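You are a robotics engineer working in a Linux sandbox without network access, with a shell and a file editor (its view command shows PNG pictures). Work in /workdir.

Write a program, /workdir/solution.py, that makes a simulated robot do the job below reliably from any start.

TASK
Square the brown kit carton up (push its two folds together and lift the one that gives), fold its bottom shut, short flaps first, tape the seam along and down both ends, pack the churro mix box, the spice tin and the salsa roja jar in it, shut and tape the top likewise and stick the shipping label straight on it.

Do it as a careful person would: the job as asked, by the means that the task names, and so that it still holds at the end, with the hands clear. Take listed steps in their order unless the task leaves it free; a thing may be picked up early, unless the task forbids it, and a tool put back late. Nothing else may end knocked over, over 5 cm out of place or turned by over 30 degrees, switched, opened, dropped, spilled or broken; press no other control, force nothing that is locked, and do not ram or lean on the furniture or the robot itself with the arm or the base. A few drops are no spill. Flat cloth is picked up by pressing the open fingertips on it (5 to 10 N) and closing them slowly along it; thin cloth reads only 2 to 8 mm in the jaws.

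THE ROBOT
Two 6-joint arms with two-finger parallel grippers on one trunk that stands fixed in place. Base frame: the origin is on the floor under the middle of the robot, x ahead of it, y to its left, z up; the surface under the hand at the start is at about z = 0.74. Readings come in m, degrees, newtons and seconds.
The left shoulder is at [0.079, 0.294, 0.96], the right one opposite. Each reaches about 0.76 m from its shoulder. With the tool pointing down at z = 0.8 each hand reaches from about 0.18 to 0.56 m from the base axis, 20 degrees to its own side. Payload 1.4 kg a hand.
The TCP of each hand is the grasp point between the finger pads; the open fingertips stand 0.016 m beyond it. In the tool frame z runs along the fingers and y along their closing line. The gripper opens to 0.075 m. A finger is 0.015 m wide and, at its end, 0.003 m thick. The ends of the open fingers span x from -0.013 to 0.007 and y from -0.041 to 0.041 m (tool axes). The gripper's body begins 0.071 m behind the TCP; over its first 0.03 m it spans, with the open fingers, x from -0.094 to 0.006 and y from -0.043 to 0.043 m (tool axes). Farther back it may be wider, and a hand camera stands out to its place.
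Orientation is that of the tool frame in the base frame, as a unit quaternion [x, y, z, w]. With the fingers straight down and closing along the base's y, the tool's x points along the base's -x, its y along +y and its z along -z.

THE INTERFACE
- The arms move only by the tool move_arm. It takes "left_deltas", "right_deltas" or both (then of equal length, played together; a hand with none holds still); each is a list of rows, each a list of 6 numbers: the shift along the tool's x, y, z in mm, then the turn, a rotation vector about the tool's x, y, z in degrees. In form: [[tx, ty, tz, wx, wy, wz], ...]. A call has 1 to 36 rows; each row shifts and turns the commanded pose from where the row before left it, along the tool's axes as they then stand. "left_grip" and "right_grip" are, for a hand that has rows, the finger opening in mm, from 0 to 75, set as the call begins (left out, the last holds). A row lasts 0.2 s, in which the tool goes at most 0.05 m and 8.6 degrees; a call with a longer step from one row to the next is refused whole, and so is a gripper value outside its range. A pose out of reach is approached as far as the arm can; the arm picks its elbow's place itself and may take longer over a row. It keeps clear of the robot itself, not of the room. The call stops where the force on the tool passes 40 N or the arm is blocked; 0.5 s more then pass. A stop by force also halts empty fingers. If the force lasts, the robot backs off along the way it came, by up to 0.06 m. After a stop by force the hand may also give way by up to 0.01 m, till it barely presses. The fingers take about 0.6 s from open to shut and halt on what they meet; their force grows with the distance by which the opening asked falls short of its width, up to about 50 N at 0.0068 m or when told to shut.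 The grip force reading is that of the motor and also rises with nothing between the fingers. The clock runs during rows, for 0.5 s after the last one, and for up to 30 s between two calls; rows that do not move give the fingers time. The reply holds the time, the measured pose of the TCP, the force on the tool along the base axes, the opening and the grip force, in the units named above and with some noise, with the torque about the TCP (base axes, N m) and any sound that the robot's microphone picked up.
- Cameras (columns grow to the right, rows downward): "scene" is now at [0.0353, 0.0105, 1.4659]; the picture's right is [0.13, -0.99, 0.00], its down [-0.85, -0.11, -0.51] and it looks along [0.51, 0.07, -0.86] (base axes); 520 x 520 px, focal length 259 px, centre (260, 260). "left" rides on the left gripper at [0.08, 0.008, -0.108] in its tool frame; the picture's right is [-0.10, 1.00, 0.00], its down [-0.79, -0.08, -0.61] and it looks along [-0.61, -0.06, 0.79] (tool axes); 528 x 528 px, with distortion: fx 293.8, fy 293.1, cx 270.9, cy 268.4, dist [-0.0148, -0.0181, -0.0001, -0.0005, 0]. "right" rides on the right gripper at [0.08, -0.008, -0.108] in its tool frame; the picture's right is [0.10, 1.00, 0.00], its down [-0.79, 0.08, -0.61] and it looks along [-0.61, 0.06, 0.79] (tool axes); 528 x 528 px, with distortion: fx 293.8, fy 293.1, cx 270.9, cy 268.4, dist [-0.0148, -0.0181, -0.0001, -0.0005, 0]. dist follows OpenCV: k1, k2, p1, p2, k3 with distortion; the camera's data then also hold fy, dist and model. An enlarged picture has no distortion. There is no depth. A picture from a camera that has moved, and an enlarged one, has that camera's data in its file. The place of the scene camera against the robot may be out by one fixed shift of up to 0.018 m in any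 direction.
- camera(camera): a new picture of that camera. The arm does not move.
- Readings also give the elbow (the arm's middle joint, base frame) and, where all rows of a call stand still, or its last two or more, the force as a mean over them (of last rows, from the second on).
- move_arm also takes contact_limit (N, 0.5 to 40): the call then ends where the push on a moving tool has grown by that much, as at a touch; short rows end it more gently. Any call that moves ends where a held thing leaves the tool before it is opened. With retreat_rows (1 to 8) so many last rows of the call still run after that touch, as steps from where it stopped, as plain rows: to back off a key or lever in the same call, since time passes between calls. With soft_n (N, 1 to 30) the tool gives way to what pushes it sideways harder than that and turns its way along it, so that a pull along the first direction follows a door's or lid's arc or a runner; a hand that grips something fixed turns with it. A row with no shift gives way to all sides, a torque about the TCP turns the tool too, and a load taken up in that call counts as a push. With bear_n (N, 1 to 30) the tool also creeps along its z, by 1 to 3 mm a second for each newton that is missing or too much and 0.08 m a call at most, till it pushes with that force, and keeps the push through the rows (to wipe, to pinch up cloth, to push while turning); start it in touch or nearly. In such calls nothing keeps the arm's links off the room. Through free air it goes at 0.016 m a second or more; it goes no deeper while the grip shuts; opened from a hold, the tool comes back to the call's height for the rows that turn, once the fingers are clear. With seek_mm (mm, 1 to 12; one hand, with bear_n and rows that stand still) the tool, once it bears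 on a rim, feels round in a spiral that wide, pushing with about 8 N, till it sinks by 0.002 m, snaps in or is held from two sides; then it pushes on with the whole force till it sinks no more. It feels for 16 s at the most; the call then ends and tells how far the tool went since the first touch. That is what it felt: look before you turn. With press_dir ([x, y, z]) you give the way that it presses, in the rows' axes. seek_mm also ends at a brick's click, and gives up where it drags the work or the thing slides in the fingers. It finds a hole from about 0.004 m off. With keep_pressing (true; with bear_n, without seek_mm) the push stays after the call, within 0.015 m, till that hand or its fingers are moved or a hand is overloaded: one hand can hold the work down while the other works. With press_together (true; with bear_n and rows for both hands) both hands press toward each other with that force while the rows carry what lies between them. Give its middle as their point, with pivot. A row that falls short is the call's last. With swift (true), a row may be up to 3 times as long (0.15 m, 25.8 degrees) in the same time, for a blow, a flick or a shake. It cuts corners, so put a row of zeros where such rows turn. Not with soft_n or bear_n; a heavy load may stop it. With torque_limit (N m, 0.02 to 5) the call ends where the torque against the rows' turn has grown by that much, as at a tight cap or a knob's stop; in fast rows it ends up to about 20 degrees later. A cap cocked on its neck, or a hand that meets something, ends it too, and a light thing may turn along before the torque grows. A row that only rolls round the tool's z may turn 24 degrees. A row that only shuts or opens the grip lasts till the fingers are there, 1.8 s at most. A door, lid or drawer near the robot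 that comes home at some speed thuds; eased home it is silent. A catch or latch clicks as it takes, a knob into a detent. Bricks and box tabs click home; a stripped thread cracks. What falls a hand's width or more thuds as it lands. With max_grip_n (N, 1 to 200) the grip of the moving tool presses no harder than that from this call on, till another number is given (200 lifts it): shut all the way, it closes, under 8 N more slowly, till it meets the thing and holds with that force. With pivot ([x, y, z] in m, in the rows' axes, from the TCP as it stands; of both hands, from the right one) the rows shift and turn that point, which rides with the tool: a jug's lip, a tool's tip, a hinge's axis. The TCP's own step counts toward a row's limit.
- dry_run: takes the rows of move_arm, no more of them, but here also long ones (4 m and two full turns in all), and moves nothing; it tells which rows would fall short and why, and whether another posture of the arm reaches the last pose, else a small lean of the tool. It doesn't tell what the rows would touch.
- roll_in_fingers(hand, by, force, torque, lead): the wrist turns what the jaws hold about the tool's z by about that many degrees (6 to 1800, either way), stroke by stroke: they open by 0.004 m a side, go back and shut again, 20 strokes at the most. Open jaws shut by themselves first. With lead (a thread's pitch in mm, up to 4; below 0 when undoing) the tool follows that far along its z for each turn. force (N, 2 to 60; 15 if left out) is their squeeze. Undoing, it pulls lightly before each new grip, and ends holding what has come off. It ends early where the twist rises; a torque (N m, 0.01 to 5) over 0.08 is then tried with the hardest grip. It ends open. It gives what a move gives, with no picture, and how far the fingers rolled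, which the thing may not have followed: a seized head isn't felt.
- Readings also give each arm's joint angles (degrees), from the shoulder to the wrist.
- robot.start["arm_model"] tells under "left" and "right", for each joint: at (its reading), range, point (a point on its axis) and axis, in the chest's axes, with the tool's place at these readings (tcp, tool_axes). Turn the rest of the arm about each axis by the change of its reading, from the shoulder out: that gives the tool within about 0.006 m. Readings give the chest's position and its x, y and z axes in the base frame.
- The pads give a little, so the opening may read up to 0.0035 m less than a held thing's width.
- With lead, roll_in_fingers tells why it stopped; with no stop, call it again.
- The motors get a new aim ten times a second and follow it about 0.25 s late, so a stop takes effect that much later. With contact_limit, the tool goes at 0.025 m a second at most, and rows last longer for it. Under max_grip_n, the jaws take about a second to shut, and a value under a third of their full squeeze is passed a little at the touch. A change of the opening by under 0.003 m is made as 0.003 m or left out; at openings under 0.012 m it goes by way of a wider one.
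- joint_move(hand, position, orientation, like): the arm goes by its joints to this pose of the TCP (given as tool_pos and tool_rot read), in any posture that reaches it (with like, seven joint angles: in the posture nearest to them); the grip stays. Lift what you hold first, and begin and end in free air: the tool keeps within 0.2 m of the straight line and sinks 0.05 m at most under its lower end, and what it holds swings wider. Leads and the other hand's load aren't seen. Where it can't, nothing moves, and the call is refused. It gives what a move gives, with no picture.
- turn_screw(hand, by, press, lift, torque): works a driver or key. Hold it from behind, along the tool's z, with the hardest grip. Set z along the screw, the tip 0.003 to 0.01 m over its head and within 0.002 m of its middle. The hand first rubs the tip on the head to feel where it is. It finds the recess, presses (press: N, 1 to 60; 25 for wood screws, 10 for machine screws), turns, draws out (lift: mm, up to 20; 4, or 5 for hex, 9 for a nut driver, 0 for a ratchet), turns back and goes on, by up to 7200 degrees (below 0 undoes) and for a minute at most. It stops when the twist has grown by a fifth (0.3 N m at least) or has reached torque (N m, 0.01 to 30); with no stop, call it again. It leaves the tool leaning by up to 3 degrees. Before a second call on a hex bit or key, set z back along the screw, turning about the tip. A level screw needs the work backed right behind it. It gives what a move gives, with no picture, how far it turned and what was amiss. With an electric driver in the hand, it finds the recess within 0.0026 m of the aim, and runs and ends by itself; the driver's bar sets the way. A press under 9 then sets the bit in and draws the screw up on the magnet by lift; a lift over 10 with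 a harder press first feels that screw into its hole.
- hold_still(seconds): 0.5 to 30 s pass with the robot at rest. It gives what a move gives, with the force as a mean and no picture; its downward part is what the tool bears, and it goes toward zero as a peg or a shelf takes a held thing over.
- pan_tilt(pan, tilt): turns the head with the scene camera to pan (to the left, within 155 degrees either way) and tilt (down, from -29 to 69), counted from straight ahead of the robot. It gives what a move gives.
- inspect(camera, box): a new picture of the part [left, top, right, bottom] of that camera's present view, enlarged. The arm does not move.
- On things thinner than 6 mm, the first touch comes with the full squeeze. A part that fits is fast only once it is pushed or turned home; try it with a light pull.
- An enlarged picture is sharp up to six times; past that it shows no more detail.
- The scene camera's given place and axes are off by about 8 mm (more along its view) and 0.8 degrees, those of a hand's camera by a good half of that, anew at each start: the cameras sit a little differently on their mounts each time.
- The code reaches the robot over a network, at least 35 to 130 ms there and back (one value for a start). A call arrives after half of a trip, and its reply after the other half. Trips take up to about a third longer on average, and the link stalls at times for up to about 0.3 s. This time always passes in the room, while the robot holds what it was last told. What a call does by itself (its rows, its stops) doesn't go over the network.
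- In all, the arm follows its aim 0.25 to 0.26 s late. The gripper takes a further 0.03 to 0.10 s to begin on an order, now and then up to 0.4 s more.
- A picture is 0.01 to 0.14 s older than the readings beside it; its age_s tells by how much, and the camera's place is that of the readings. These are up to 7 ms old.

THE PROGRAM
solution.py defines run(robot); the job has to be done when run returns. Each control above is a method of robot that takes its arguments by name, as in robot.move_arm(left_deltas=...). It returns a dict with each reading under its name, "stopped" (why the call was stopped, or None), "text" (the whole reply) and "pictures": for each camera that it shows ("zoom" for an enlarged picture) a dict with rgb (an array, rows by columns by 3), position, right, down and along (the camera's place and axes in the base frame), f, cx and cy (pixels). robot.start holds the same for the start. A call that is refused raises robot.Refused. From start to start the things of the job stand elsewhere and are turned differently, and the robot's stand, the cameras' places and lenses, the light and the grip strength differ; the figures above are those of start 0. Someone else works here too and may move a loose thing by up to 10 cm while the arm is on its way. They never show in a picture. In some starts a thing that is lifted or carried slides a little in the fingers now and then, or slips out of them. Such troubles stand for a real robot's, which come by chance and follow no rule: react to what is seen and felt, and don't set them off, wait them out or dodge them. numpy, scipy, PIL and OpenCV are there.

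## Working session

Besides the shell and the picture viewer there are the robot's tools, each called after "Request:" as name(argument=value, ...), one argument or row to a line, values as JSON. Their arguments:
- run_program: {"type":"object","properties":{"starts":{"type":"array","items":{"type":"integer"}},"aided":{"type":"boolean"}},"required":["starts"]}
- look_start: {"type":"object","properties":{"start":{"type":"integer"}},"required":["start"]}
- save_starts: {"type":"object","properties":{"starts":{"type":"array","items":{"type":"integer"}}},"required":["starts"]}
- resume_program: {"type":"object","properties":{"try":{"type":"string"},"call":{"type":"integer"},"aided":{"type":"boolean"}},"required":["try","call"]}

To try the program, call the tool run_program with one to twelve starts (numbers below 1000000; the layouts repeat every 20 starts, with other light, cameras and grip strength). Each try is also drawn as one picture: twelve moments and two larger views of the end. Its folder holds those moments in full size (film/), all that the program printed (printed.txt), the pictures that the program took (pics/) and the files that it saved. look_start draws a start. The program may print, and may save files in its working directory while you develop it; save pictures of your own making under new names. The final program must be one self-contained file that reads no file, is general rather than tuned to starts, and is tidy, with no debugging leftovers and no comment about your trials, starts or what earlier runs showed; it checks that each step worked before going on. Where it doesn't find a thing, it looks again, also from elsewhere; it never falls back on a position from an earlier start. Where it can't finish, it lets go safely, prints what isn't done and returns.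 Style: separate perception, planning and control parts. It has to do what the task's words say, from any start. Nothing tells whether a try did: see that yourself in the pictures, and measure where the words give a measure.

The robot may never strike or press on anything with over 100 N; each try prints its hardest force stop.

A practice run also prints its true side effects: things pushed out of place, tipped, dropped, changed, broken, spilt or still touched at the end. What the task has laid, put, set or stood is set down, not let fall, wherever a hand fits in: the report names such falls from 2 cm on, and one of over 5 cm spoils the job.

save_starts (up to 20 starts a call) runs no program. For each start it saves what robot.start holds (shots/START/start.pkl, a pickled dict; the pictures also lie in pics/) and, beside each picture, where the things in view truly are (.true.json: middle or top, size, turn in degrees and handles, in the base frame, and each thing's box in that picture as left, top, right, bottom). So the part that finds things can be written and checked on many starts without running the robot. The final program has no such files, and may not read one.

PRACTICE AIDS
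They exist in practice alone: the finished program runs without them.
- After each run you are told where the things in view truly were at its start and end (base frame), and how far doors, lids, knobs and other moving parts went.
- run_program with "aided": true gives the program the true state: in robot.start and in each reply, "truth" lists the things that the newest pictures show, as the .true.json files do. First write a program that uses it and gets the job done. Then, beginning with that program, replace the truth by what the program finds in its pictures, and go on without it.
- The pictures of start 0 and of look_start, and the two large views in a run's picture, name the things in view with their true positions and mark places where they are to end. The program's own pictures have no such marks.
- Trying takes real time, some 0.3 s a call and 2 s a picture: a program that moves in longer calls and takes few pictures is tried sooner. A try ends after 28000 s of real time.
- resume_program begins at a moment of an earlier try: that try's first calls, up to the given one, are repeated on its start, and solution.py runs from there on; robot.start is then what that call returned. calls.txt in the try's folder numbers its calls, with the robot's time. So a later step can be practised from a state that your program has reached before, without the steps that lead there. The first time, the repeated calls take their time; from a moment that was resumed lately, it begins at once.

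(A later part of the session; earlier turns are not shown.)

```bash
cd /workdir; cat src/80_job.py
```

```text
# ======================================================================================
# Control: the steps of the job
# ======================================================================================

ATTEMPTS = 7


def in_step(steps):
    """From a list of aims for both hands to a list for each hand."""
    return {hand: [step[hand] for step in steps] for hand in HANDS}


def leaning_into(T, push, slack):
    """A fingertip that pushes sideways stays behind its reading by the slack of the wrist."""
    return shifted(T, slack * push * [1, 1, 0])


class Job(Bench):
    def __init__(self, robot):
        super().__init__(robot)
        self.places = None
        self.creased = False  # whether the upper short flaps stay level
        self.taped = 0  # how many parts of the tape's way are done
        self.labelled = False

    def fixtures(self):
        return self.room.without("carton", GUN, *GOODS)

    def weight(self):
        return CARTON_WEIGHT + sum(WEIGHTS[name] for name in self.packed)

    # ---- making room ----

    def parking(self, name, swept):
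        """Places for one of the goods outside the swept part; best are those that will do until it is packed."""
        start, packing = self.poses[name], Carton(self.places.packing, ON_BOTTOM)
        goals = free_places(name, start[:2, 3], self.table, self.room.without(name, "table"), swept)
        costs = effort(goals, start) - 4 * goals[:, 1, 3] + 2 * (self.places.late.room(name, goals) < .012)
        best = np.argsort(costs)[:400]
        goals, costs = goals[best], costs[best]
        if len(goals):
            solids = self.room.without(name, "carton") + sheets(packing.faces())
            picks = packing_picks(name, goals, *plan_packing_grasps(packing, name, []), solids).max((1, 2))
            costs = costs - np.clip(picks, -.5, 1.2)
        return goals, costs

    def hemmed_in(self, name):
        """Whether the open carton will keep the left hand from one of the goods."""
        solids = self.fixtures() + sheets(Carton(self.places.packing, ON_BOTTOM).faces())
        return handling(LEFT, self.poses[name][None], grasps(name)[0], solids).max() < .3

    def clear(self, swept):
        """Moves the goods out of the swept part of the table, in whichever order works, and the gun if need be."""
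        failure = None
        for name in 2 * sorted(set(GOODS) - set(self.packed), key=lambda name: -self.poses[name][1, 3]):
            if swept.room(name, self.poses[name]) < .004 or self.hemmed_in(name):
                try:
                    plan_transfer(name, self.poses[name], *self.parking(name, swept), self.room.without(name))
                except Failure as error:
                    failure = error
                    continue
                self.carry(name, lambda: self.parking(name, swept))
        if any(swept.room(name, self.poses[name]) < -.012 for name in set(GOODS) - set(self.packed)):
            raise failure or Failure("the goods are in the way")
        if swept.hits(GUN, self.poses[GUN]):
            self.move_gun(swept)

    def handiness(self, poses):
        """The merit of taking the gun with the grasp for taping, at each of these poses."""
        solids = self.room.without(GUN, "carton") + sheets(Carton(self.places.taping, ON_FLAPS).faces())
        return handling(RIGHT, poses, TAPING_GRASP[None], solids)[:, 0]

    def move_gun(self, swept):
        """Lays the gun clear of the swept part, and handy for taping if it can."""
        def choose():
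            goals = free_places(GUN, self.poses[GUN][:2, 3], self.table, self.room.without(GUN, "table"), swept, .35)
            handy, room = self.handiness(goals), self.places.late.room(GUN, goals)
            return goals, effort(goals, self.poses[GUN]) + 1.5 * (handy < .4) - np.clip(handy, -2, .8) / 2 - 15 * np.minimum(room, .02)

        self.carry(GUN, choose, [RIGHT])

    def stage_gun(self):
        for _ in range(2):
            if self.handiness(self.poses[GUN][None])[0] < .15:
                self.move_gun(Swept(cartons=[self.carton, Carton(self.places.taping, ON_FLAPS)]))

    def return_gun(self):
        """Lays the gun where it was taken from, by way of another place if no one grasp suits both."""
        def choose():
            shifts = np.array(list(itertools.product((-.012, 0, .012), (-.012, 0, .012), (-6, 0, 6))))
            goals = [resting(GUN, *(place_of(home) + shift)) for shift in shifts]
            stops = free_places(GUN, home[:2, 3], self.table, self.room.without(GUN, "table"), Swept(), .15)
            return np.array([*goals, *stops]), np.r_[np.abs(shifts) @ [15, 15, .03], 4 + 5 * effort(stops, home)]

        home = self.homes.get(GUN)
        for _ in range(4):
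            if home is None or all(gap(self.poses[GUN] @ pose(point), home @ pose(point))[0] < .03 for point in (0 * X, ROLL)):
                return
            self.carry(GUN, choose, [RIGHT])
        raise Failure("the tape gun is not back in its place")

    # ---- squaring ----

    def slide_flat(self, goal):
        """Draws the flat carton to the goal under the fingertips."""
        rig = self.rig
        strokes, width = planned(*plan_sliding(self.carton, goal, self.table, self.room.without("carton")), "reach the flat carton")
        self.rest(*set(HANDS) - set(strokes))
        rig.travel({hand: shifted(poses[0], .03 * Z) for hand, poses in strokes.items()}, dict.fromkeys(strokes, width))
        self.expect_carton()
        for hand, poses in strokes.items():
            force = 5 * (.4 * unit(poses[-1][:3, 3] - poses[0][:3, 3]) - Z)
            strokes[hand] = [poses[0], Aim(poses[0], -5 * Z), *(Aim(T, force) for T in poses[1:]), poses[-1], shifted(poses[-1], .03 * Z)]
        rig.stroke(strokes, speed=.08)
        self.note_carton(goal)
        self.rest(*strokes)
        self.see_carton()

    def square_up(self):
        """Makes room, brings the flat carton within reach of both hands and squares it."""
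        def plan(solids):
            return next(plan_squaring([self.carton.place], self.table, solids))

        if self.carton.corner > 76:
            return
        if self.places is None or self.carton.corner < 12 and self.carton.off(self.places.flat) > .03 < self.carton.off(self.places.squaring):
            self.places = Places(self.carton.but(corner=FLAT), self.table, self.fixtures(), self.room.solids[GUN])
        places = self.places
        self.clear(places.early)
        for slides in range(4):
            near = self.carton.off(places.squaring) < .025 + .01 * slides and abs(self.carton.place[2] - places.squaring[2]) < 4 + 2 * slides
            least = min(places.squaring_score - .4 * (1 + slides) if near else np.inf, 0 if self.carton.corner > 12 else np.inf)
            styles, score = plan(self.fixtures())
            if plan(self.room.without("carton"))[1] <= least < score:
                self.clear(places.early + squaring_sweep(self.carton, styles))
            styles, score = plan(self.room.without("carton"))
            if score > least:
                return self.square(styles)
            self.slide_flat(Carton(places.squaring, corner=FLAT))
        raise Failure("the flat carton does not come to its place")

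    def break_open(self, styles):
        """Feels for the table beside both folds, pushes the carton against the left fingertip and lifts the right fold."""
        rig, carton = self.rig, self.carton
        floors = dict.fromkeys(HANDS, 0.)

        def on_floor(*steps):
            return in_step([{hand: Aim(shifted(aim.T, floors[hand] * Z), aim.force, aim.at) for hand, aim in step.items()} for step in steps])

        rig.travel({hand: aim.T for hand, aim in skidding(carton, styles, .014, .04).items()}, {LEFT: 0, RIGHT: SKID})
        self.expect_carton()
        for _ in range(2):
            rig.stroke(on_floor(skidding(carton, styles, .014, 0, 0, 2.5)), speed=.08)
            floors = {hand: np.clip(floors[hand] - rig.lag(hand)[2], -.012, .012) for hand in HANDS}
        along = carton.ground[:3, 0]
        carton = carton.but(place=carton.place - (.014 + rig.lag(LEFT) @ along) * along)
        self.note_carton(carton)
        steps = [skidding(carton, styles, 0, 0, push, 2.5) for push in (0, 5, 8, 13)]
        for step, up, push in zip(steps[2:], (.04, .05), (8, 13)):
            step[RIGHT] = fold_aim(carton, RIGHT, styles[RIGHT], .257, up, (-push, 0))
        rig.stroke(on_floor(*steps), speed=.04)

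    def square(self, styles):
        """Raises the right fold and bends the corners past square until they stay so."""
        rig = self.rig
        if self.carton.corner < 12:
            self.break_open(styles)
            carton = self.carton
        else:
            carton = self.carton
            rig.travel({hand: aim.T for hand, aim in raising(carton, styles, carton.corner, 0, .02).items()}, {LEFT: 0, RIGHT: SKID})
            rig.stroke(in_step([raising(carton, styles, carton.corner, 0)]), speed=.06)
        rig.stroke(in_step([raising(carton, styles, max(corner, carton.corner), push) for corner, push in ((35, 13), (50, 9))]), speed=.06)
        if np.linalg.norm(np.subtract(*(apply(rig.tool(hand), FOLD_TIPS[hand]) for hand in HANDS))) > .35:
            raise Failure("the carton did not open")
        rig.stroke(in_step([raising(carton, styles, *step) for step in ((70, 5), (90, 3), (112, 3), (133, 3.5))]), speed=.08)
        rig.pause(5)
        steps = [raising(carton, styles, corner, 0, .018) for corner in (115, 95, 70)]
        self.note_carton(Carton(carton.place))
        rig.stroke(in_step(steps + [{hand: backed(aim.T, .04) for hand, aim in steps[-1].items()}]), speed=.15)
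        self.see_carton(*self.other_states())
        if self.carton.corner <= 76:
            raise Failure("the carton does not stay square")

    # ---- turning ----

    def turn(self, goal, angle):
        """Takes the carton by its ends, rolls it about its length and sets it down at the goal."""
        rig, start = self.rig, self.carton
        poses, lengthwise, width = planned(*plan_turning(start, goal, angle, self.room.without("carton")), "turn the carton")
        squeeze = SQUEEZE + len(self.packed)

        def aims(k, off=0., push=0., lift=0.):
            return {hand: Aim(shifted(poses[hand][k], -SIDE[hand] * off * lengthwise[k]), SIDE[hand] * push * lengthwise[k] + lift * Z)
                    for hand in HANDS}

        rig.travel({hand: aim.T for hand, aim in aims(0, .025).items()}, {LEFT: width, RIGHT: 0})
        self.expect_carton()
        rig.stroke(in_step([aims(0), aims(0, 0, squeeze)]), speed=.06)
        if abs((rig.lag(LEFT) - rig.lag(RIGHT)) @ lengthwise[0]) > .022:
            raise Failure("the hands did not meet the carton's ends")
        rig.stroke(in_step([aims(k, 0, squeeze, self.weight() / 2) for k in range(1, len(lengthwise) - 1)] + [aims(-1, 0, squeeze)]), speed=.1)
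        self.note_carton(goal)
        rig.stroke(in_step([aims(-1), aims(-1, .03)]), speed=.08)
        if not self.see_carton(*[start.but(place=goal.place)] * bool(angle)) or self.carton.stance != goal.stance:
            raise Failure("the carton did not turn")

    def grip_flap(self, hand, T):
        self.rig.stroke({hand: [T]})
        self.rig.grip({hand: 0}, max_grip_n=200)
        if not .0012 < self.rig.widths[hand] < .008:
            raise Failure("the jaws missed a flap")

    def lead(self, goal, plan, force):
        """Takes the carton by a flap and leads it to the goal, with a force for its weight or friction."""
        rig, start = self.rig, self.carton
        hand, (*poses, entry, exit) = planned(*plan, "take the carton by a flap")
        self.rest(OTHER[hand])
        rig.travel({hand: entry}, {hand: LEADING_GAP})
        self.expect_carton()
        self.grip_flap(hand, poses[0])
        rig.stroke({hand: [*(Aim(T, force) for T in poses[1:-1]), poses[-1]]}, speed=.1)
        self.note_carton(goal)
        rig.grip({hand: LEADING_GAP})
        rig.stroke({hand: [exit, raised(hand, exit, .025)]}, speed=.2)
        if not self.see_carton(*[start.but(place=goal.place)] * (start.stance != goal.stance)) or self.carton.stance != goal.stance:
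            raise Failure("the carton did not follow the hand")

    def shift(self, place, within=.02):
        """Slides the carton to a place, by a flap or else between both hands."""
        for tries in range(3):
            if self.carton.off(place) > within + .008 * tries:
                goal = self.carton.but(place=place)
                plan = plan_leading(self.carton, goal, self.room.without("carton"))
                if plan[1] > -9 or self.carton.loose and self.carton.short.min() < 80:
                    self.lead(goal, plan, self.weight() / 2 * unit(goal.T[:3, 3] - self.carton.T[:3, 3]))
                else:
                    self.turn(goal, 0)

    def roll_up(self, handy):
        """Stands the lying carton on its far end, after sliding it to the handy place or near it if need be."""
        solids = self.room.without("carton")

        def score(place):
            goal = self.carton.but(place=place)
            leading = plan_leading(self.carton, goal, solids)[1] + .5 if goal.loose else 1
            return min(self.places.upright(goal, solids)[1], leading, 100 * clearance(surface_points(goal.faces()), .005, solids[1:]))

        if self.places.upright(self.carton, solids)[1] < -.3:
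            with contextlib.suppress(NoWay):
                self.shift(max(handy + np.array([(0, 0, 0), (.02, -.04, -5), (.04, -.08, -5), (.04, 0, 0)]), key=score), .012)
        goal = self.places.upright(self.carton, solids)[0]
        self.lead(goal, plan_standing(self.carton, goal, solids), self.weight() * Z)

    def stand_up(self):
        """Stands the squared carton bottom up."""
        if self.carton.stance == LYING:
            self.square_up()
            self.roll_up(self.places.squaring + DRIFT)

    def turn_over(self):
        """Stands the carton on its taped bottom, in two quarter turns."""
        lying = Carton(self.places.turning, short=90, long=90)
        if self.carton.stance == ON_FLAPS:
            self.clear(self.places.turning_over_sweep(self.fixtures(), self.room.solids[GUN]))
            if plan_turning(self.carton, lying, -90, self.room.without("carton"))[1] < .1:
                self.shift(lying.place, .012)
            self.turn(lying, -90)
        if self.carton.stance == LYING:
            self.roll_up(lying.place)

    # ---- folding and taping ----

    def fold(self, hand, poses, pushes, backing):
        """Folds a long flap step by step as it gives. The other hand may back the carton, and then feels how far it sways."""
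        rig, other, (along, across) = self.rig, OTHER[hand], self.carton.lid[:3, :2].T
        flap, inward, last = np.equal(LONG, LONG[hand == LEFT]), unit(pushes[0] * [1, 1, 0]), len(poses) - 1
        least = 5.5 if self.carton.long[flap][0] < 5 else 2.5
        rig.stroke({hand: poses[:1], **({other: [backing]} if backing else {})})
< truncated lines 282-377 >
...r, pushes[RIGHT], Aim(grip, -4 * Z) if gripped else None)
        pin = Aim(rig.aims[RIGHT].T, -PINNING * Z)
        rig.stroke({LEFT: [grip], RIGHT: [pin]})
        if rig.lag(RIGHT)[2] > .018:
            raise Failure("the fingers have slipped off a long flap")
        drift = gripped * (origin - rig.lag(LEFT)) @ across * across
        self.note_carton(self.carton.but(place=self.carton.place + drift))
        if not gripped:
            place = self.carton.place
            self.see_carton()
            drift = (self.carton.place - place) * [1, 1, 0]
            rig.travel({LEFT: shifted(grip, drift)})
        *near, above = [shifted(T, drift) for T in poses[LEFT]]
        rig.grip({LEFT: .03})
        rig.stroke({LEFT: [shifted(grip, .055 * Z + drift)]}, speed=.15)
        rig.stroke({LEFT: [raised(LEFT, above, .03), above]}, speed=.2, turning=40, openings={LEFT: 0})
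        drift = drift + self.fold(LEFT, near, pushes[LEFT], pin)
        spreading = [Aim(shifted(T, drift), -force * Z) for T, force in zip(spreading, SPREADING)]
        rig.stroke({LEFT: spreading[:2], RIGHT: [pin]})
        lack = np.clip(rig.lag(LEFT) @ across, 0, .022)
        rig.stroke({LEFT: [Aim(shifted(aim.T, -lack / 2 * across), aim.force) for aim in spreading[2:]]}, openings={LEFT: HOLDING_GAP + lack})
        rig.lift_off(RIGHT)
        if abs(rig.lag(LEFT)[2]) > .012 or abs(rig.lag(LEFT) @ across) > .014:
            raise Failure("the long flaps do not lie flat")
        self.note_carton(self.carton.but(short=90, long=90))

    def take_gun(self):
        for _ in range(3):
            self.stage_gun()
            try:
                if self.take(RIGHT, GUN, TAPING_GRASP):
                    return
            except Stopped:
                if self.rig.loads[RIGHT]:
                    raise
                self.rig.stroke({RIGHT: [backed(self.rig.tool(RIGHT), APPROACH)]}, openings={RIGHT: OPEN}, max_grip_n=200)
                self.find(GUN)
        raise Failure("the tape gun could not be picked up")

    def bring_gun(self, place):
        """Brings the roller just over a place on the tape's way; a gun that pivots meanwhile is taken anew."""
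        for _ in range(3):
            self.take_gun()
            roller = Roller(self.rig, self.carton)
            self.rig.travel({RIGHT: roller.aim(*place, .035).T})
            if not self.gun_has_pivoted():
                roller.sight()
                roller.glide((*place, .01))
                return roller
            self.put(RIGHT, self.poses[GUN])
        raise Failure("the tape gun does not stay straight in the fingers")

    def measure_for_taping(self):
        """Measures the carton with the camera of the hand that is to guide the gun."""
        seen = self.see_carton()
        carton, fit = self.sight_carton(self.carton, hand=RIGHT)
        if fit > SURE:
            self.note_carton(carton)
        elif not seen:
            raise Failure("the carton is not to be seen")

    def lay(self, roller, part, places):
        """Rolls one of the four parts of the tape on; a part that was done before makes no sound."""
        if not self.rig.aims[RIGHT].force.any():
            roller.land(*places[0])
        roller.roll(places, part < self.taped)
        self.taped = max(self.taped, part + 1)
        self.note_carton(roller.carton)

    def tape(self):
        """Runs one strip up the right wall, along the seam and down the left wall, and cuts it."""
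        (wall, first_half, second_half), lid = TAPE_WAY, self.carton.lid
        last, hold = planned(*plan_taping(self.carton, self.room.without("carton")), "hold the carton against the roller")
        rig, roller = self.rig, self.bring_gun((first_half if self.taped < 2 else second_half)[0])
        if self.taped < 2:
            roller.feel(*first_half[0])
            roller.glide((*first_half[0], .014), (-END - BEND / 2, 106, .025), (-END - BEND, 110, .028), (*wall[0], .025), (*wall[0], .01))
            self.lay(roller, 0, wall)
            roller.glide(wall[-1], (-END - BEND, 110, .01), (-END - BEND / 2, 106, .014), (*first_half[0], .012))
            self.lay(roller, 1, first_half)
            self.lift_left()
        self.lay(roller, 2, second_half)
        hold = Aim(self.carton.lid @ inv(lid) @ hold.T, hold.force)
        roller.glide(second_half[-1], (END, last, .012), (END + BEND / 2, last, .02), (END + BEND, last, .022))
        rig.travel({LEFT: shifted(hold.T, .03 * Z)}, {LEFT: 0})
        rig.stroke({LEFT: [hold.T, Aim(hold.T, hold.force * Z), hold]})
        roller.glide((END + BEND, last, .03), (BRINK, last, .025), (BRINK, last, .006))
        self.lay(roller, 3, [(BRINK, last), (TAIL, last)])
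        roller.glide((TAIL, last), (TAIL + .01, last, .008))
        self.lift_left()
        roller.glide(*CUTTING)

    def lift_left(self):
        self.rig.lift_off(LEFT)
        self.rest(LEFT)

    def seal(self):
        """Folds the upper end shut, short flaps first, and tapes it."""
        if self.taped < 4:
            self.stage_gun()
            self.fold_short_flaps()
            if self.carton.off(self.places.taping) > .035 or tapability(self.carton, self.room.without("carton")) < 0:
                with contextlib.suppress(NoWay):
                    self.shift(self.places.taping, .012)
            if self.taped < 2:
                self.shut_long_flaps()
            self.measure_for_taping()
            self.tape()
            self.put(RIGHT, self.poses[GUN])
        self.see_carton(self.carton.but(long=SPRUNG))
        self.taped = 0
        if self.carton.long.min() < 80:
            raise Failure("the tape does not hold the flaps")
        self.creased = False

    # ---- packing and labelling ----

    def pick_for_packing(self, name, beside):
        """Picks one of the goods up with a grasp that leaves room in the carton, after laying it handier if need be."""
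        grips, rooms = plan_packing_grasps(self.carton, name, beside)

        def handier():
            goals = free_places(name, self.poses[name][:2, 3], self.table, self.room.without(name, "table"), Swept(cartons=[self.carton]))
            goals = goals[np.argsort(effort(goals, self.poses[name]) - 4 * goals[:, 1, 3])[:600]]
            picks = packing_picks(name, goals, grips, rooms, self.room.without(name)).max((1, 2))
            return goals[picks > -9], effort(goals[picks > -9], self.poses[name]) - picks[picks > -9]

        for _ in range(4):
            scores = packing_picks(name, self.poses[name][None], grips, rooms, self.room.without(name))[0]
            side, k = np.unravel_index(scores.argmax(), scores.shape)
            if scores.max() <= -9:
                self.carry(name, handier)
            elif self.take(LEFT, name, symmetries(name)[side] @ grips[k]):
                self.rig.loads[LEFT].T = self.rig.loads[LEFT].T @ symmetries(name)[side]
                return grips[k]
        raise Failure(f"the {name} could not be picked up")

    def pack(self, name):
        """Sets one of the goods down on the carton's floor."""
        rig = self.rig
        if name in self.packed:
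            return
        if self.carton.off(self.places.packing) > .05 or roominess(self.carton) < roominess(self.carton.but(place=self.places.packing)) - .002:
            self.shift(self.places.packing, .012)
        self.rest(RIGHT)
        beside = [s for other, T in self.packed.items() for s in thing_solids(other, self.carton.ground @ T)]
        grip = self.pick_for_packing(name, beside)
        self.see_carton()
        way = plan_packing_way(self.carton, name, grip, beside)
        rig.travel({LEFT: way[-1]})
        self.expect_carton()
        for level, legs in ((5, way[5:4:-1]), (2, way[4:1:-1]), (0, [*way[1::-1], Aim(way[0], -1.5 * Z)])):
            rig.stroke({LEFT: legs}, speed=.09)
            if level == 2:
                rig.settle(LEFT)
            if rig.lag(LEFT)[2] < -.018:
                rig.stroke({LEFT: way[level + 1:]})
                raise Failure(f"the {name} does not go down into the carton")
        if not rig.holds(LEFT):
            raise Failure(f"the {name} has slipped out of the fingers")
        self.packed[name] = resting_in(name, inv(self.carton.ground) @ rig.tool(LEFT) @ rig.loads[LEFT].T)
        rig.loads[LEFT] = None
        rig.grip({LEFT: gripped_width(name) + .012}, max_grip_n=200)
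        rig.stroke({LEFT: way[1:]}, speed=.15)

    def label_on_feeder(self):
        return self.confirm(LABEL, [self.rig.view("scene", apply(self.poses[LABEL], CORNERS * .11))], self.poses[LABEL])

    def label_on_carton(self):
        """The label's place on the carton's top, if it is there."""
        lid = self.carton.lid @ pose(BOARD * Z)
        for hand in (None, RIGHT):
            view = self.look_from(hand, lid[:3, 3]) if hand else self.rig.view("scene", apply(lid, CORNERS * [.16, .12, .02]))
            place, fit = fit_thing([view], LABEL, self.carton.place - [0, 0, 90], (.05, .05, 15), pose((lid[2, 3] - SHAPES[LABEL][1]) * Z))
            if fit > LIKELY:
                return place_of(inv(self.carton.ground) @ planar(*place, TABLE))

    def pinch_label(self, pinch):
        """Takes the label by its overhang and lifts it; the fingers go in deeper each time that it stays behind."""
        rig, label = self.rig, self.poses[LABEL]
        rig.travel({LEFT: backed(label @ pinch, .045)}, {LEFT: PINCH_GAP})
        shift, fit = find_label_shift(rig.view(LEFT), label)
        if fit < SURE and not self.label_on_feeder():
            raise Failure("the label is not where it was")
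        for deeper in (.004, .009, .014):
            at = label @ pose((fit > SURE) * shift @ label[:3, :3] * [1, .5, 1] + [0, deeper, -DROOP]) @ pinch
            rig.stroke({LEFT: [backed(at, .035)]}, speed=.08)
            rig.settle(LEFT)
            rig.stroke({LEFT: [at]}, speed=.08)
            rig.grip({LEFT: 0}, wait=.6)
            rig.stroke({LEFT: [shifted(at, .015 * Z), shifted(at, .07 * Z)]}, speed=.06)
            shift, fit = find_label_shift(rig.view(LEFT), label)
            if fit < .6:
                return
            rig.stroke({LEFT: [backed(shifted(at, .07 * Z), .045)]}, openings={LEFT: PINCH_GAP})
        raise Failure("the fingers miss the label")

    def lay_label(self):
        """Lays the label along the seam and presses it on."""
        rig = self.rig

        def plan(carton):
            return plan_label(self.poses[LABEL], carton, self.room.without(LABEL, "carton"))

        def score(place):
            goal, solids = self.carton.but(place=place), self.room.without("carton")
            room = clearance(surface_points(goal.faces()), .02, solids[1:] + thing_solids(GUN, self.homes[GUN]))
            return min(plan(goal)[1], plan_turning(self.carton, goal, 0, solids)[1] + .5, 40 * room, .7) - self.carton.off(place)

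        if plan(self.carton)[1] < .35:
            best = max(self.places.labelling, key=score)
            if score(best) > plan(self.carton)[1]:
                self.shift(best, .012)
        self.rest(*HANDS)
        if not self.label_on_feeder():
            self.find(LABEL, around(self.poses[LABEL], .13))
        pinch, held, spot, laying, taps = planned(*plan(self.carton), "stick the label on")
        self.pinch_label(pinch)
        del self.room.solids[LABEL]
        rig.loads[LEFT] = Load(LABEL, held)
        rig.travel({LEFT: laying[0]})
        if self.label_on_feeder():
            rig.loads[LEFT] = None
            raise Failure("the fingers missed the label")
        self.expect_carton()
        rig.stroke({LEFT: laying[1:]}, speed=.05)
        rig.loads[LEFT], self.labelled = None, True
        rig.travel({RIGHT: shifted(taps[0], .03 * Z)}, {RIGHT: .04})
        rig.stroke({RIGHT: [taps[0], Aim(taps[0], -TAPPING * Z)]}, speed=.08)
        rig.grip({LEFT: .008})
        away = shifted(laying[-1], -.03 * spot[:3, 1])
        rig.stroke({LEFT: [away, raised(LEFT, away, .04)]}, speed=.05)
        self.rest(LEFT)
        for width in (.056, .016):
            rig.stroke({RIGHT: [rig.aims[RIGHT].T, shifted(rig.aims[RIGHT].T, .012 * Z)]})
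            rig.grip({RIGHT: width})
            rig.stroke({RIGHT: [aim for T in taps for aim in (shifted(T, .01 * Z), T, Aim(T, -TAPPING * Z), Aim(T, -TAPPING * Z), T, shifted(T, .01 * Z))]})
            taps = taps[::-1]
        rig.stroke({RIGHT: [raised(RIGHT, taps[0], .05)]})

    def stick_label(self):
        if not self.labelled:
            self.lay_label()
        self.rest(*HANDS)
        self.see_carton()
        place = self.label_on_carton()
        if place is None:
            self.find(LABEL, around(self.poses[LABEL], .06))
            self.labelled = False
            raise Failure("the label has stayed on the feeder")
        if abs(wrap(place[2] + 90, 180)) > 10:
            print("The label has come to lie askew.")

    # ---- the whole job ----

    def other_states(self):
        """What else the carton may look like after a step that went amiss."""
        carton = self.carton
        if carton.stance == LYING and carton.loose:
            return [carton.but(corner=corner) for corner in (FLAT, 25, 45, 65, 90)] + [Carton(carton.place, ON_FLAPS)]
        if carton.stance == LYING:
            return [Carton(carton.place, ON_BOTTOM), Carton(carton.place, ON_FLAPS, short=90, long=90)]
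        states = [carton.but(long=SPRUNG if carton.long.min() > 80 else 90)] * bool(self.taped)
        if carton.loose:
            return states + [Carton(carton.place, corner=corner) for corner in (60, 90) if carton.short.max() < 20]
        return states + [Carton(carton.place, short=90, long=90)] * (not self.packed)

    def recover(self):
        if self.creased and self.taped < 2:
            self.note_carton(self.carton.but(long=np.minimum(self.carton.long, SPRUNG)))
        self.let_go()
        if self.places:
            self.see_carton(*self.other_states())
            if self.carton.long.min() < 80:
                self.taped = min(self.taped, 1)
        for name in sorted(set(self.fallen) - set(self.packed)):
            self.retrieve(name)

    def attempt(self, step, *arguments):
        """Does a step, with a fresh look and a new beginning where it fails."""
        for tries in itertools.count(1):
            try:
                if tries > 1:
                    self.recover()
                return step(*arguments)
            except Failure:
                if tries == ATTEMPTS:
                    raise

    def steps(self):
        return [("finding the things", self.survey), ("squaring the carton", self.square_up),
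                ("standing it bottom up", self.stand_up), ("shutting and taping its bottom", self.seal),
                ("turning it over", self.turn_over), *((f"packing the {name}", self.pack, name) for name in GOODS),
                ("shutting and taping its top", self.seal), ("sticking the label on", self.stick_label),
                ("putting the tape gun back", self.return_gun)]
```

```bash
cd /workdir; sed -n 275,382p src/80_job.py; cat src/90_run.py
```

```text
    def fold(self, hand, poses, pushes, backing):
        """Folds a long flap step by step as it gives. The other hand may back the carton, and then feels how far it sways."""
        rig, other, (along, across) = self.rig, OTHER[hand], self.carton.lid[:3, :2].T
        flap, inward, last = np.equal(LONG, LONG[hand == LEFT]), unit(pushes[0] * [1, 1, 0]), len(poses) - 1
        least = 5.5 if self.carton.long[flap][0] < 5 else 2.5
        rig.stroke({hand: poses[:1], **({other: [backing]} if backing else {})})
        origin, sway, farther, force, steps = rig.lag(other), np.zeros(3), 0., (least + .5) * pushes[1], [1]
        while len(steps) < 19:
            k = steps[-1]
            paths = {hand: [Aim(shifted(leaning_into(poses[k], pushes[k], .009), sway + farther * inward), force)]}
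            if backing:
                paths[other] = [Aim(backing.T, backing.force - np.clip(force @ pushes[k] * pushes[k] @ across, -BACKING, BACKING) * across)]
            self.note_carton(self.carton.but(long=np.maximum(self.carton.long, flap * SPRUNG * PLOUGHING[k] / 90)))
            rig.stroke(paths, speed=.1)
            swayed = bool(backing) * (origin - rig.lag(other)) @ across * across
            lag, sway = rig.lag(hand) + swayed - sway, swayed
            arrived = k == last and lag @ (inward - Z) < .016
            if k > 2 and (lag[2] > .024 or lag @ inward < -.032 or np.linalg.norm(sway) > .018) or arrived and abs(lag[2]) > .011:
                raise Failure("the fingers have slipped off a long flap")
            if arrived:
                return sway + farther * inward
            force = force + rig.force_for(hand, lag)
            pushing, aside = np.clip(force @ pushes[k], least, 14), force - force @ pushes[k] * pushes[k]
            if k == last:  # the tip has slid down the flap toward its crease
                k, farther, pushing, aside = last - 3, farther + .01, least, 0 * Z
            elif lag @ pushes[k] < .0075 and (abs(lag @ np.cross(pushes[k], along)) < .012 or steps[-3:] == [k] * 3):
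                k += 1
            force = pushing * pushes[k] + aside / max(1, np.linalg.norm(aside) / STRAYING[hand][k])
            steps.append(k)
        self.creased = self.carton.long[0] > 25
        raise Failure("a long flap does not give")

    def crease(self, wall):
        """Bends a short flap in between the jaws; the hand bears down through the carton's middle."""
        rig, carton = self.rig, self.carton
        hand, (*poses, entry, exit) = planned(*plan_creasing(carton, wall, self.room.without("carton")), "crease a short flap")
        self.rest(OTHER[hand])
        rig.travel({hand: entry}, {hand: LEADING_GAP})
        self.expect_carton()
        self.grip_flap(hand, poses[0])
        bending = [*poses[1:-1], between(*poses[-3:-1], 1.25)]
        self.note_carton(carton.but(short=np.where(np.equal(SHORT, wall), CREASED, carton.short)))
        rig.stroke({hand: [Aim(T, -3.5 * Z, apply(inv(T), carton.lid[:3, 3])) for T in bending]}, speed=.1, wait=2)
        rig.stroke({hand: poses[-1:]})
        rig.grip({hand: LEADING_GAP})
        rig.stroke({hand: [exit, raised(hand, exit, .02)]}, speed=.2)
        if not self.see_carton() or abs(self.carton.corner - 90) > 14:
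            raise Failure("the carton went askew under a short flap")

    def overbend_short_flaps(self):
        """Bends both short flaps far past level, since they spring back by two fifths."""
        rig = self.rig
        poses, pushes = planned(*plan_overbending(self.carton, self.room.without("carton")), "fold the short flaps")
        rig.travel({hand: poses[hand][0] for hand in HANDS}, dict.fromkeys(HANDS, 0))
        self.expect_carton()
        rig.stroke({hand: [poses[hand][1], Aim(poses[hand][2], 1.5 * pushes[hand][2])] for hand in HANDS}, speed=.1)
        self.note_carton(self.carton.but(short=60))
        forces = np.full(2, 4.5)
        for k in (3, 4, 5, 6, 6):
            rig.stroke({hand: [Aim(leaning_into(poses[hand][k], pushes[hand][k], .018), force * pushes[hand][k])]
                        for hand, force in zip(HANDS, forces)}, speed=.1)
            forces = np.clip(forces + [rig.force_for(hand, rig.lag(hand)) @ pushes[hand][k] for hand in HANDS], 3, 8)
            forces = np.clip(forces, forces.mean() - .6, forces.mean() + .6)
        bent = all(rig.lag(hand) @ pushes[hand][6] < (.022 if self.packed else .014) for hand in HANDS)
        rig.pause(8)
        rig.stroke({hand: [*poses[hand][[5, 4, 3, 2, 1]], raised(hand, poses[hand][1], .04)] for hand in HANDS}, speed=.15)
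        if not bent:
            raise Failure("the short flaps do not give")
        self.note_carton(self.carton.but(short=90))
        self.see_carton()

    def fold_short_flaps(self):
        def score(place):
            carton, solids = self.carton.but(place=place), self.room.without("carton")
            return min([plan_overbending(carton, solids)[1]] + [plan_creasing(carton, wall, solids)[1] for wall in uncreased])

        while not self.creased:
            uncreased = [wall for wall, angle in zip(SHORT, self.carton.short) if angle < 15]
            if self.carton.short.min() > 80 and score(self.carton.place) <= -9:
                return
            if score(self.carton.place) < -.3:
                self.shift(max(self.places.folding, key=score))
            if uncreased:
                self.crease(uncreased[0])
            else:
                self.overbend_short_flaps()
                self.creased = True

    def shut_long_flaps(self):
        """Folds the far long flap and pins it, then folds the near one; the left hand stays on both."""
        rig, across = self.rig, self.carton.lid[:3, 1]
        grip, poses, pushes, spreading = planned(*plan_long_flaps(self.carton, self.room.without("carton")), "shut the long flaps")
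        *far, above = poses[RIGHT]
        if self.carton.long[1] > 15:
            grip = shifted(grip, .045 * Z)
        rig.travel({LEFT: shifted(grip, .055 * Z), RIGHT: above}, {LEFT: GRIPPING_GAP, RIGHT: 0})
        self.expect_carton()
        rig.stroke({LEFT: [grip]})
        origin = rig.lag(LEFT)
        rig.grip({LEFT: .001}, max_grip_n=200)
        gripped = rig.widths[LEFT] > .0015
        self.fold(RIGHT, far, pushes[RIGHT], Aim(grip, -4 * Z) if gripped else None)
        pin = Aim(rig.aims[RIGHT].T, -PINNING * Z)
        rig.stroke({LEFT: [grip], RIGHT: [pin]})
        if rig.lag(RIGHT)[2] > .018:
            raise Failure("the fingers have slipped off a long flap")
        drift = gripped * (origin - rig.lag(LEFT)) @ across * across


def run(robot):
    job = Job(robot)
    steps = job.steps()
    try:
        while steps:
            job.attempt(*steps[0][1:])
            steps.pop(0)
    except (Failure, robot.Refused) as failure:
        print(f"Stopped because {failure}. Not done:", "; ".join(step[0] for step in steps))
    for ending in (job.let_go, job.return_gun, job.let_go):
        try:
            ending()
        except (Failure, robot.Refused) as failure:
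            print(f"Could not tidy up: {failure}")
```

```bash
cd /workdir; cat src/60_rig.py
```

```text
# ======================================================================================
# Control: the robot, moved in true (calibrated) poses
# ======================================================================================

ROW_TIME, ROW_SHIFT, ROW_TURN, ROWS_A_CALL = .2, .048, 8.2, 36
SAGGING = .061  # an arm that ends its rows much farther than this below its command counts as blocked


class Stopped(Failure):
    """The robot ended a move early."""


class Load:
    """What a hand carries: its name, its pose in the tool frame, its weight and where that acts."""

    def __init__(self, name, T, weight=0., middle=(0, 0, 0)):
        self.name, self.T, self.weight, self.middle = name, T, weight, apply(T, middle)


class Rig:
    def __init__(self, robot, room):
        self.robot, self.room, self.calibration = robot, room, Calibration()
        self.reply, self.read_poses, self.readings, self.widths = {}, {}, {}, {}
        self.read(robot.start)
        self.commanded = dict(self.read_poses)
        self.aims = {hand: Aim(self.tool(hand)) for hand in HANDS}
        self.shares = dict.fromkeys(HANDS, 1.)  # of the aims' forces
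        self.openings = dict(self.widths)
        self.loads = {hand: None for hand in HANDS}
        self.routes = {hand: [] for hand in HANDS}
        self.scene = robot.start["pictures"]["scene"]

    def read(self, reply):
        self.reply = reply
        for hand in HANDS:
            self.read_poses[hand] = pose(reply[hand + "_tool_pos"], Rotation.from_quat(reply[hand + "_tool_rot"]).as_matrix())
            self.readings[hand] = np.delete(reply[hand + "_joint angles"], 2)
            exact = inverse(hand, self.read_poses[hand])[0]
            if np.abs(exact - self.readings[hand]).max() < .5:
                self.readings[hand] = exact
            self.widths[hand] = reply[hand + "_gripper_width"]

    def angles(self, hand):
        return self.readings[hand] + self.calibration.offsets[hand]

    def tool(self, hand):
        return forward(hand, self.angles(hand))

    def balls(self, hand, width=None):
        load = self.loads[hand]
        carried = thing_balls(load.name, load.T) if load else NO_BALLS
        return np.vstack([hand_balls(self.widths[hand] if width is None else width), carried])

    def body(self, hand):
        return arm_balls(hand, self.angles(hand), self.balls(hand))

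    def recalibrate(self, calibration):
        self.calibration = calibration
        self.aims = {hand: Aim(self.tool(hand)) for hand in HANDS}

    def command_for(self, hand, q, aim=None, share=1.):
        """The pose to command so that the arm comes to rest at the true angles q, with a share of the aim's force."""
        ahead = q - self.calibration.offsets[hand]
        if self.loads[hand]:
            ahead = ahead + give(hand, q, self.loads[hand].middle, self.loads[hand].weight * Z)
        if aim is not None and aim.force.any():
            ahead = ahead + share * straining(hand, q, aim.at, aim.force)[0]
        return forward(hand, np.clip(ahead, LIMITS[:, 0] + .5, LIMITS[:, 1] - .5))

    def rows(self, hand, poses):
        steps = [inv(a) @ b for a, b in zip([self.commanded[hand], *poses], poses)]
        return [np.r_[1000 * step[:3, 3], rotation_vector(step[:3, :3])].tolist() for step in steps]

    def send(self, commands, openings=None, tries=2, **options):
        """Plays equally long lists of commanded poses, one per row; it goes on where an arm has only stuck for a moment."""
        for first in range(0, max(len(poses) for poses in commands.values()), ROWS_A_CALL):
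            call = dict(options)
            for hand, poses in commands.items():
                poses = poses[first:first + ROWS_A_CALL]
                call[hand + "_deltas"], self.commanded[hand] = self.rows(hand, poses), poses[-1]
                if first == 0 and hand in (openings or {}):
                    self.openings[hand] = openings[hand]
                    call[hand + "_grip"] = 1000 * float(openings[hand])
            self.read(self.robot.move_arm(**call))
            stop = self.reply["stopped"]
            if stop:
                held, self.commanded = self.commanded, dict(self.read_poses)
                blocked = re.search(r"row (\d+) \((\w+) hand.*blocked", stop)
                if blocked and tries and blocked[2] in commands:
                    hand, rest = blocked[2], {hand: poses[first + int(blocked[1]) - 1:] for hand, poses in commands.items()}
                    if gap(self.commanded[hand], rest[hand][0])[0] < .06:
                        rest.setdefault(OTHER[hand], [held[OTHER[hand]]] * len(rest[hand]))
                        return self.send(self.paced(rest), None, tries - 1, **options)
                self.halt()

    def halt(self):
        self.commanded, self.aims = dict(self.read_poses), {hand: Aim(self.tool(hand)) for hand in HANDS}
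        raise Stopped(self.reply["stopped"])

    def sags(self, hand, T):
        return self.loads[hand] and gap(self.command_for(hand, inverse(hand, T)[0]), T)[0] > SAGGING

    def drive(self, commands, openings=None, **options):
        """Plays the commands as rows, but goes by the joints where an arm comes to hover with a load that makes it sag."""
        for hand, poses in list(commands.items()):
            if not self.aims[hand].force.any() and self.sags(hand, self.aims[hand].T):
                first = max([k + 1 for k, T in enumerate(poses[:-1]) if not self.sags(hand, T)], default=0)
                if first:
                    self.send({hand: poses[:first]}, **options)
                for T in commands.pop(hand)[first:]:
                    if not self.restate(hand, T):
                        self.send(self.paced({hand: [T]}))
        if commands:
            self.send(commands, openings, **options)

    def crowded(self, commands, openings):
        """Whether the robot would cut the rows short because a commanded arm meets the other one or the trunk."""
        bodies = [arm_balls(hand, inverse(hand, np.array(commands.get(hand, [self.commanded[hand]])))[0],
                            hand_balls(max(self.widths[hand], openings.get(hand, 0)))) for hand in HANDS]
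        if apart(*bodies).min() > .03 and all(clearance(*body, PLATFORM).min() > .008 for body in bodies):
            return False
        rows = {hand + "_deltas": self.rows(hand, poses[::-1 - len(poses) // 12][::-1]) for hand, poses in commands.items()}
        return "would meet" in self.robot.dry_run(**rows)["text"]

    def along(self, paths, share, speed, turning):
        """The commands, row by row, that take the hands through their aims with a share of the forces."""
        commands = {hand: [] for hand in paths}
        last, aims = dict(self.commanded), dict(self.aims)

        def command(hand, aim):
            return self.command_for(hand, reaching(hand, aim.T), aim, share)

        for k in range(max(len(path) for path in paths.values())):
            goals = {hand: path[min(k, len(path) - 1)] for hand, path in paths.items()}
            ends = {hand: command(hand, aim) for hand, aim in goals.items()}
            spans = np.array([gap(last[hand], ends[hand]) for hand in paths]).max(0)
            count = max(1, int(np.ceil((spans / [speed, turning]).max() / ROW_TIME - .1)))
            for hand in paths:
                drift = inv(command(hand, aims[hand])) @ last[hand]
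                for t in np.arange(1, count + 1) / count:
                    commands[hand].append(command(hand, aims[hand].toward(goals[hand], t)) @ between(drift, np.eye(4), t))
            last.update(ends)
            aims.update(goals)
        return commands

    def stroke(self, paths, speed=.12, turning=35, openings=None, wait=0., heedless=False, **options):
        """Takes the hands through their lists of aims or poses, in step and in straight lines; with less force where they crowd."""
        paths = {hand: [a if isinstance(a, Aim) else Aim(a) for a in path] for hand, path in paths.items()}
        pressing = {hand: [aim] for hand, aim in self.aims.items() if aim.force.any()}
        for share in (1, .88, .76, .64, .5):
            commands = self.along(paths if share == 1 else {**pressing, **paths}, share, speed, turning)
            if heedless or not self.crowded(commands, openings or {}):
                break
        else:
            raise Failure("the robot is in its own way")
        self.aims.update({hand: path[-1] for hand, path in paths.items()})
        self.shares.update(dict.fromkeys(commands, share))
        rest = round(wait / ROW_TIME)
        self.drive(self.paced({hand: poses + poses[-1:] * rest for hand, poses in commands.items()}), openings, **options)

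    def relax(self):
        """Ends all pressing, and reckons anew from where the hands then are."""
        self.stroke({hand: [self.tool(hand)] for hand in HANDS}, heedless=True)
        for hand in HANDS:
            if gap(self.tool(hand), self.aims[hand].T)[0] > .012:
                self.commanded[hand], self.aims[hand] = self.command_for(hand, self.angles(hand)), Aim(self.tool(hand))

    def paced(self, commands, factor=1):
        """Splits the rows that are too long."""
        result = {hand: [] for hand in commands}
        last = dict(self.commanded)
        for poses in zip(*commands.values()):
            spans = np.array([gap(last[hand], T) for hand, T in zip(commands, poses)]).max(0)
            count = int((spans / [ROW_SHIFT, ROW_TURN]).max() / factor) + 1
            for hand, T in zip(commands, poses):
                result[hand] += [between(last[hand], T, (k + 1) / count) for k in range(count)]
                last[hand] = T
        return result

    def grip(self, openings, wait=.4, **options):
        self.send({hand: [self.commanded[hand]] * max(1, round(wait / ROW_TIME)) for hand in openings}, openings, **options)

    def pause(self, seconds):
        while seconds > .4:
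            self.read(self.robot.hold_still(seconds=min(seconds, 30.)))
            seconds -= 30

    def travel(self, goals, openings=None):
        """Brings the hands to their poses through free air, together where they can."""
        changes = {hand: width for hand, width in (openings or {}).items() if abs(width - self.openings[hand]) > .001}
        if changes:
            self.grip(changes, .2, max_grip_n=200)
        solids = self.room.without()
        balls = {hand: self.balls(hand, changes.get(hand)) for hand in HANDS}
        targets = {hand: reaching(hand, T) for hand, T in goals.items()}
        for order in itertools.permutations(goals):
            at, routes = {hand: self.angles(hand) for hand in HANDS}, {}
            try:
                for hand in order:
                    other = arm_balls(OTHER[hand], at[OTHER[hand]], balls[OTHER[hand]])
                    routes[hand] = find_route(hand, at[hand], targets[hand], balls[hand], solids, other, self.routes[hand])
                    at[hand] = targets[hand]
                break
            except Failure:
                if order[-1] == next(iter(goals)):
                    raise
        self.routes.update(routes)
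        pace = 1 if any(self.loads[hand] for hand in goals) else 2
        rows = {hand: self.timed(hand, route, pace) for hand, route in routes.items()}
        if len(rows) == 2:
            first, second = order
            for delay in range(len(rows[first]) + 1):
                timing = {first: rows[first], second: rows[second][:1] * delay + rows[second]}
                count = max(len(q) for q in timing.values())
                timing = {hand: np.array(q + q[-1:] * (count - len(q))) for hand, q in timing.items()}
                if apart(*(arm_balls(hand, timing[hand], balls[hand]) for hand in HANDS)).min() > .03:
                    break
            rows = timing
        commands = {hand: [self.command_for(hand, q) for q in angles[1:]] for hand, angles in rows.items()}
        self.aims.update({hand: Aim(T) for hand, T in goals.items()})
        self.drive(self.paced(commands, pace), **({"swift": True} if pace > 1 else {}))
        for hand, T in goals.items():
            if (np.array(gap(self.tool(hand), T)) > np.array([.007, 2.5]) * (2 if self.loads[hand] else 1)).any():
                self.restate(hand, self.commanded[hand])
            if (np.array(gap(self.tool(hand), T)) > [.025, 10]).any():
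                raise Failure(f"the {hand} hand does not arrive")

    def restate(self, hand, T):
        """Gives the commanded pose outright, if the robot takes it; rows only add to it, and it is lost at every stop."""
        try:
            self.read(self.robot.joint_move(hand=hand, position=T[:3, 3].tolist(), like=list(self.reply[hand + "_joint angles"]),
                                            orientation=Rotation.from_matrix(T[:3, :3]).as_quat().tolist()))
        except self.robot.Refused:
            return False
        self.commanded[hand] = T
        if self.reply["stopped"]:
            self.halt()
        return True

    @staticmethod
    def timed(hand, route, pace):
        """The joint angles at each row of a route, slower around its corners."""
        rows = [route[0]]
        for a, b in zip(route, route[1:]):
            tools = forward(hand, np.linspace(a, b, 9))
            span = max((np.array(gap(p, q)) / [ROW_SHIFT, ROW_TURN]).max() for p, q in zip(tools, tools[1:])) * 8.3
            steps = np.ones(int(span / pace) + 1 + (pace > 1))
            steps[[0, -1]] = 1 / pace
            rows += [a + (b - a) * t for t in np.cumsum(steps) / steps.sum()]
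        return rows

    def settle(self, *hands, within=.002):
        """Moves hands that stand in free air by what they still lack to their aims."""
        commands = {}
        for hand in hands:
            lack = self.aims[hand].T @ inv(self.tool(hand))
            distance, angle = gap(self.aims[hand].T, self.tool(hand))
            if distance > within or angle > 1.5:
                commands[hand] = [lack @ self.commanded[hand]]
        if commands:
            self.send(self.paced(commands))

    def holds(self, hand):
        """Whether the jaws are still as far apart as their load keeps them."""
        load = self.loads[hand]
        return load is not None and (load.name == LABEL or abs(self.widths[hand] - gripped_width(load.name, load.T[1, :3])) < .007)

    def idle(self, hand):
        return self.loads[hand] is None and not self.aims[hand].force.any()

    def lag(self, hand):
        """From where the aimed point of the tool is to where it should be."""
        aim = self.aims[hand]
        return apply(aim.T, aim.at) - apply(self.tool(hand), aim.at)

    def exerted(self, hand):
        """The force that the aimed point of the tool exerts, judged by the yielding of the joints."""
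        aim, q = self.aims[hand], self.angles(hand)
        share = self.shares[hand] * straining(hand, q, aim.at, aim.force)[1]
        return share * aim.force + np.linalg.solve(compliance(hand, q, aim.at), self.lag(hand))

    def lift_off(self, hand, height=.04):
        """Ends a downward press where the hand has come to be, so that it drags nothing along."""
        here = shifted(self.aims[hand].T, -self.lag(hand) * [1, 1, 0])
        self.stroke({hand: [here, raised(hand, here, height)]}, speed=.15)

    def heard(self, sound):
        return any(sound in line.partition("heard:")[2] for line in self.reply["text"].splitlines())

    def force_for(self, hand, shift):
        """The force that takes the aimed point of the tool most of this way against a steady resistance."""
        return np.linalg.solve(compliance(hand, self.angles(hand), self.aims[hand].at) + .001 * np.eye(3), shift)

    def face_table(self):
        """Turns the head, where the scene camera rides on it, to the middle of the table."""
        if "head pan, tilt" in self.robot.start:
            self.read(self.robot.pan_tilt(pan=-15, tilt=57))
            self.scene = self.robot.camera(camera="scene")["pictures"]["scene"]

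    def view(self, camera, around=None, bare=()):
        """A new view; the scene camera's is enlarged to the given points. What a bare hand holds is not masked."""
        if around is None:
            picture = self.robot.camera(camera=camera)["pictures"][camera]
        else:
            whole = View("scene", self.scene, picture_pose(self.scene) @ self.calibration.errors["scene"])
            uv, size = whole.project(around), np.array(whole.rgb.shape[1::-1])
            low, high = np.clip(uv.min(0), 0, size - 60), np.clip(uv.max(0), 60, size)
            picture = self.robot.inspect(camera="scene", box=[int(c) for c in (*low, *high)])["pictures"]["zoom"]
        view = View(camera, picture, picture_pose(picture))
        view.readings = dict(self.readings)
        view.mount = view.T if camera == "scene" else inv(self.read_poses[camera]) @ view.T
        view.T = self.calibration.camera_pose(view)
        for hand in HANDS:
            view.hide(*(arm_balls(hand, self.angles(hand), hand_balls(self.widths[hand])) if hand in bare else self.body(hand)))
        if camera == "scene" and np.linalg.norm(view.T[:2, 3]) > .2:
            view.hide(np.linspace([0, 0, .6], [0, 0, 1.45], 30), np.full(30, .035))
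            view.hide(np.array([[.03, y, 1.47] for y in (-.05, 0, .05)]), np.full(3, .06))
        return view
```

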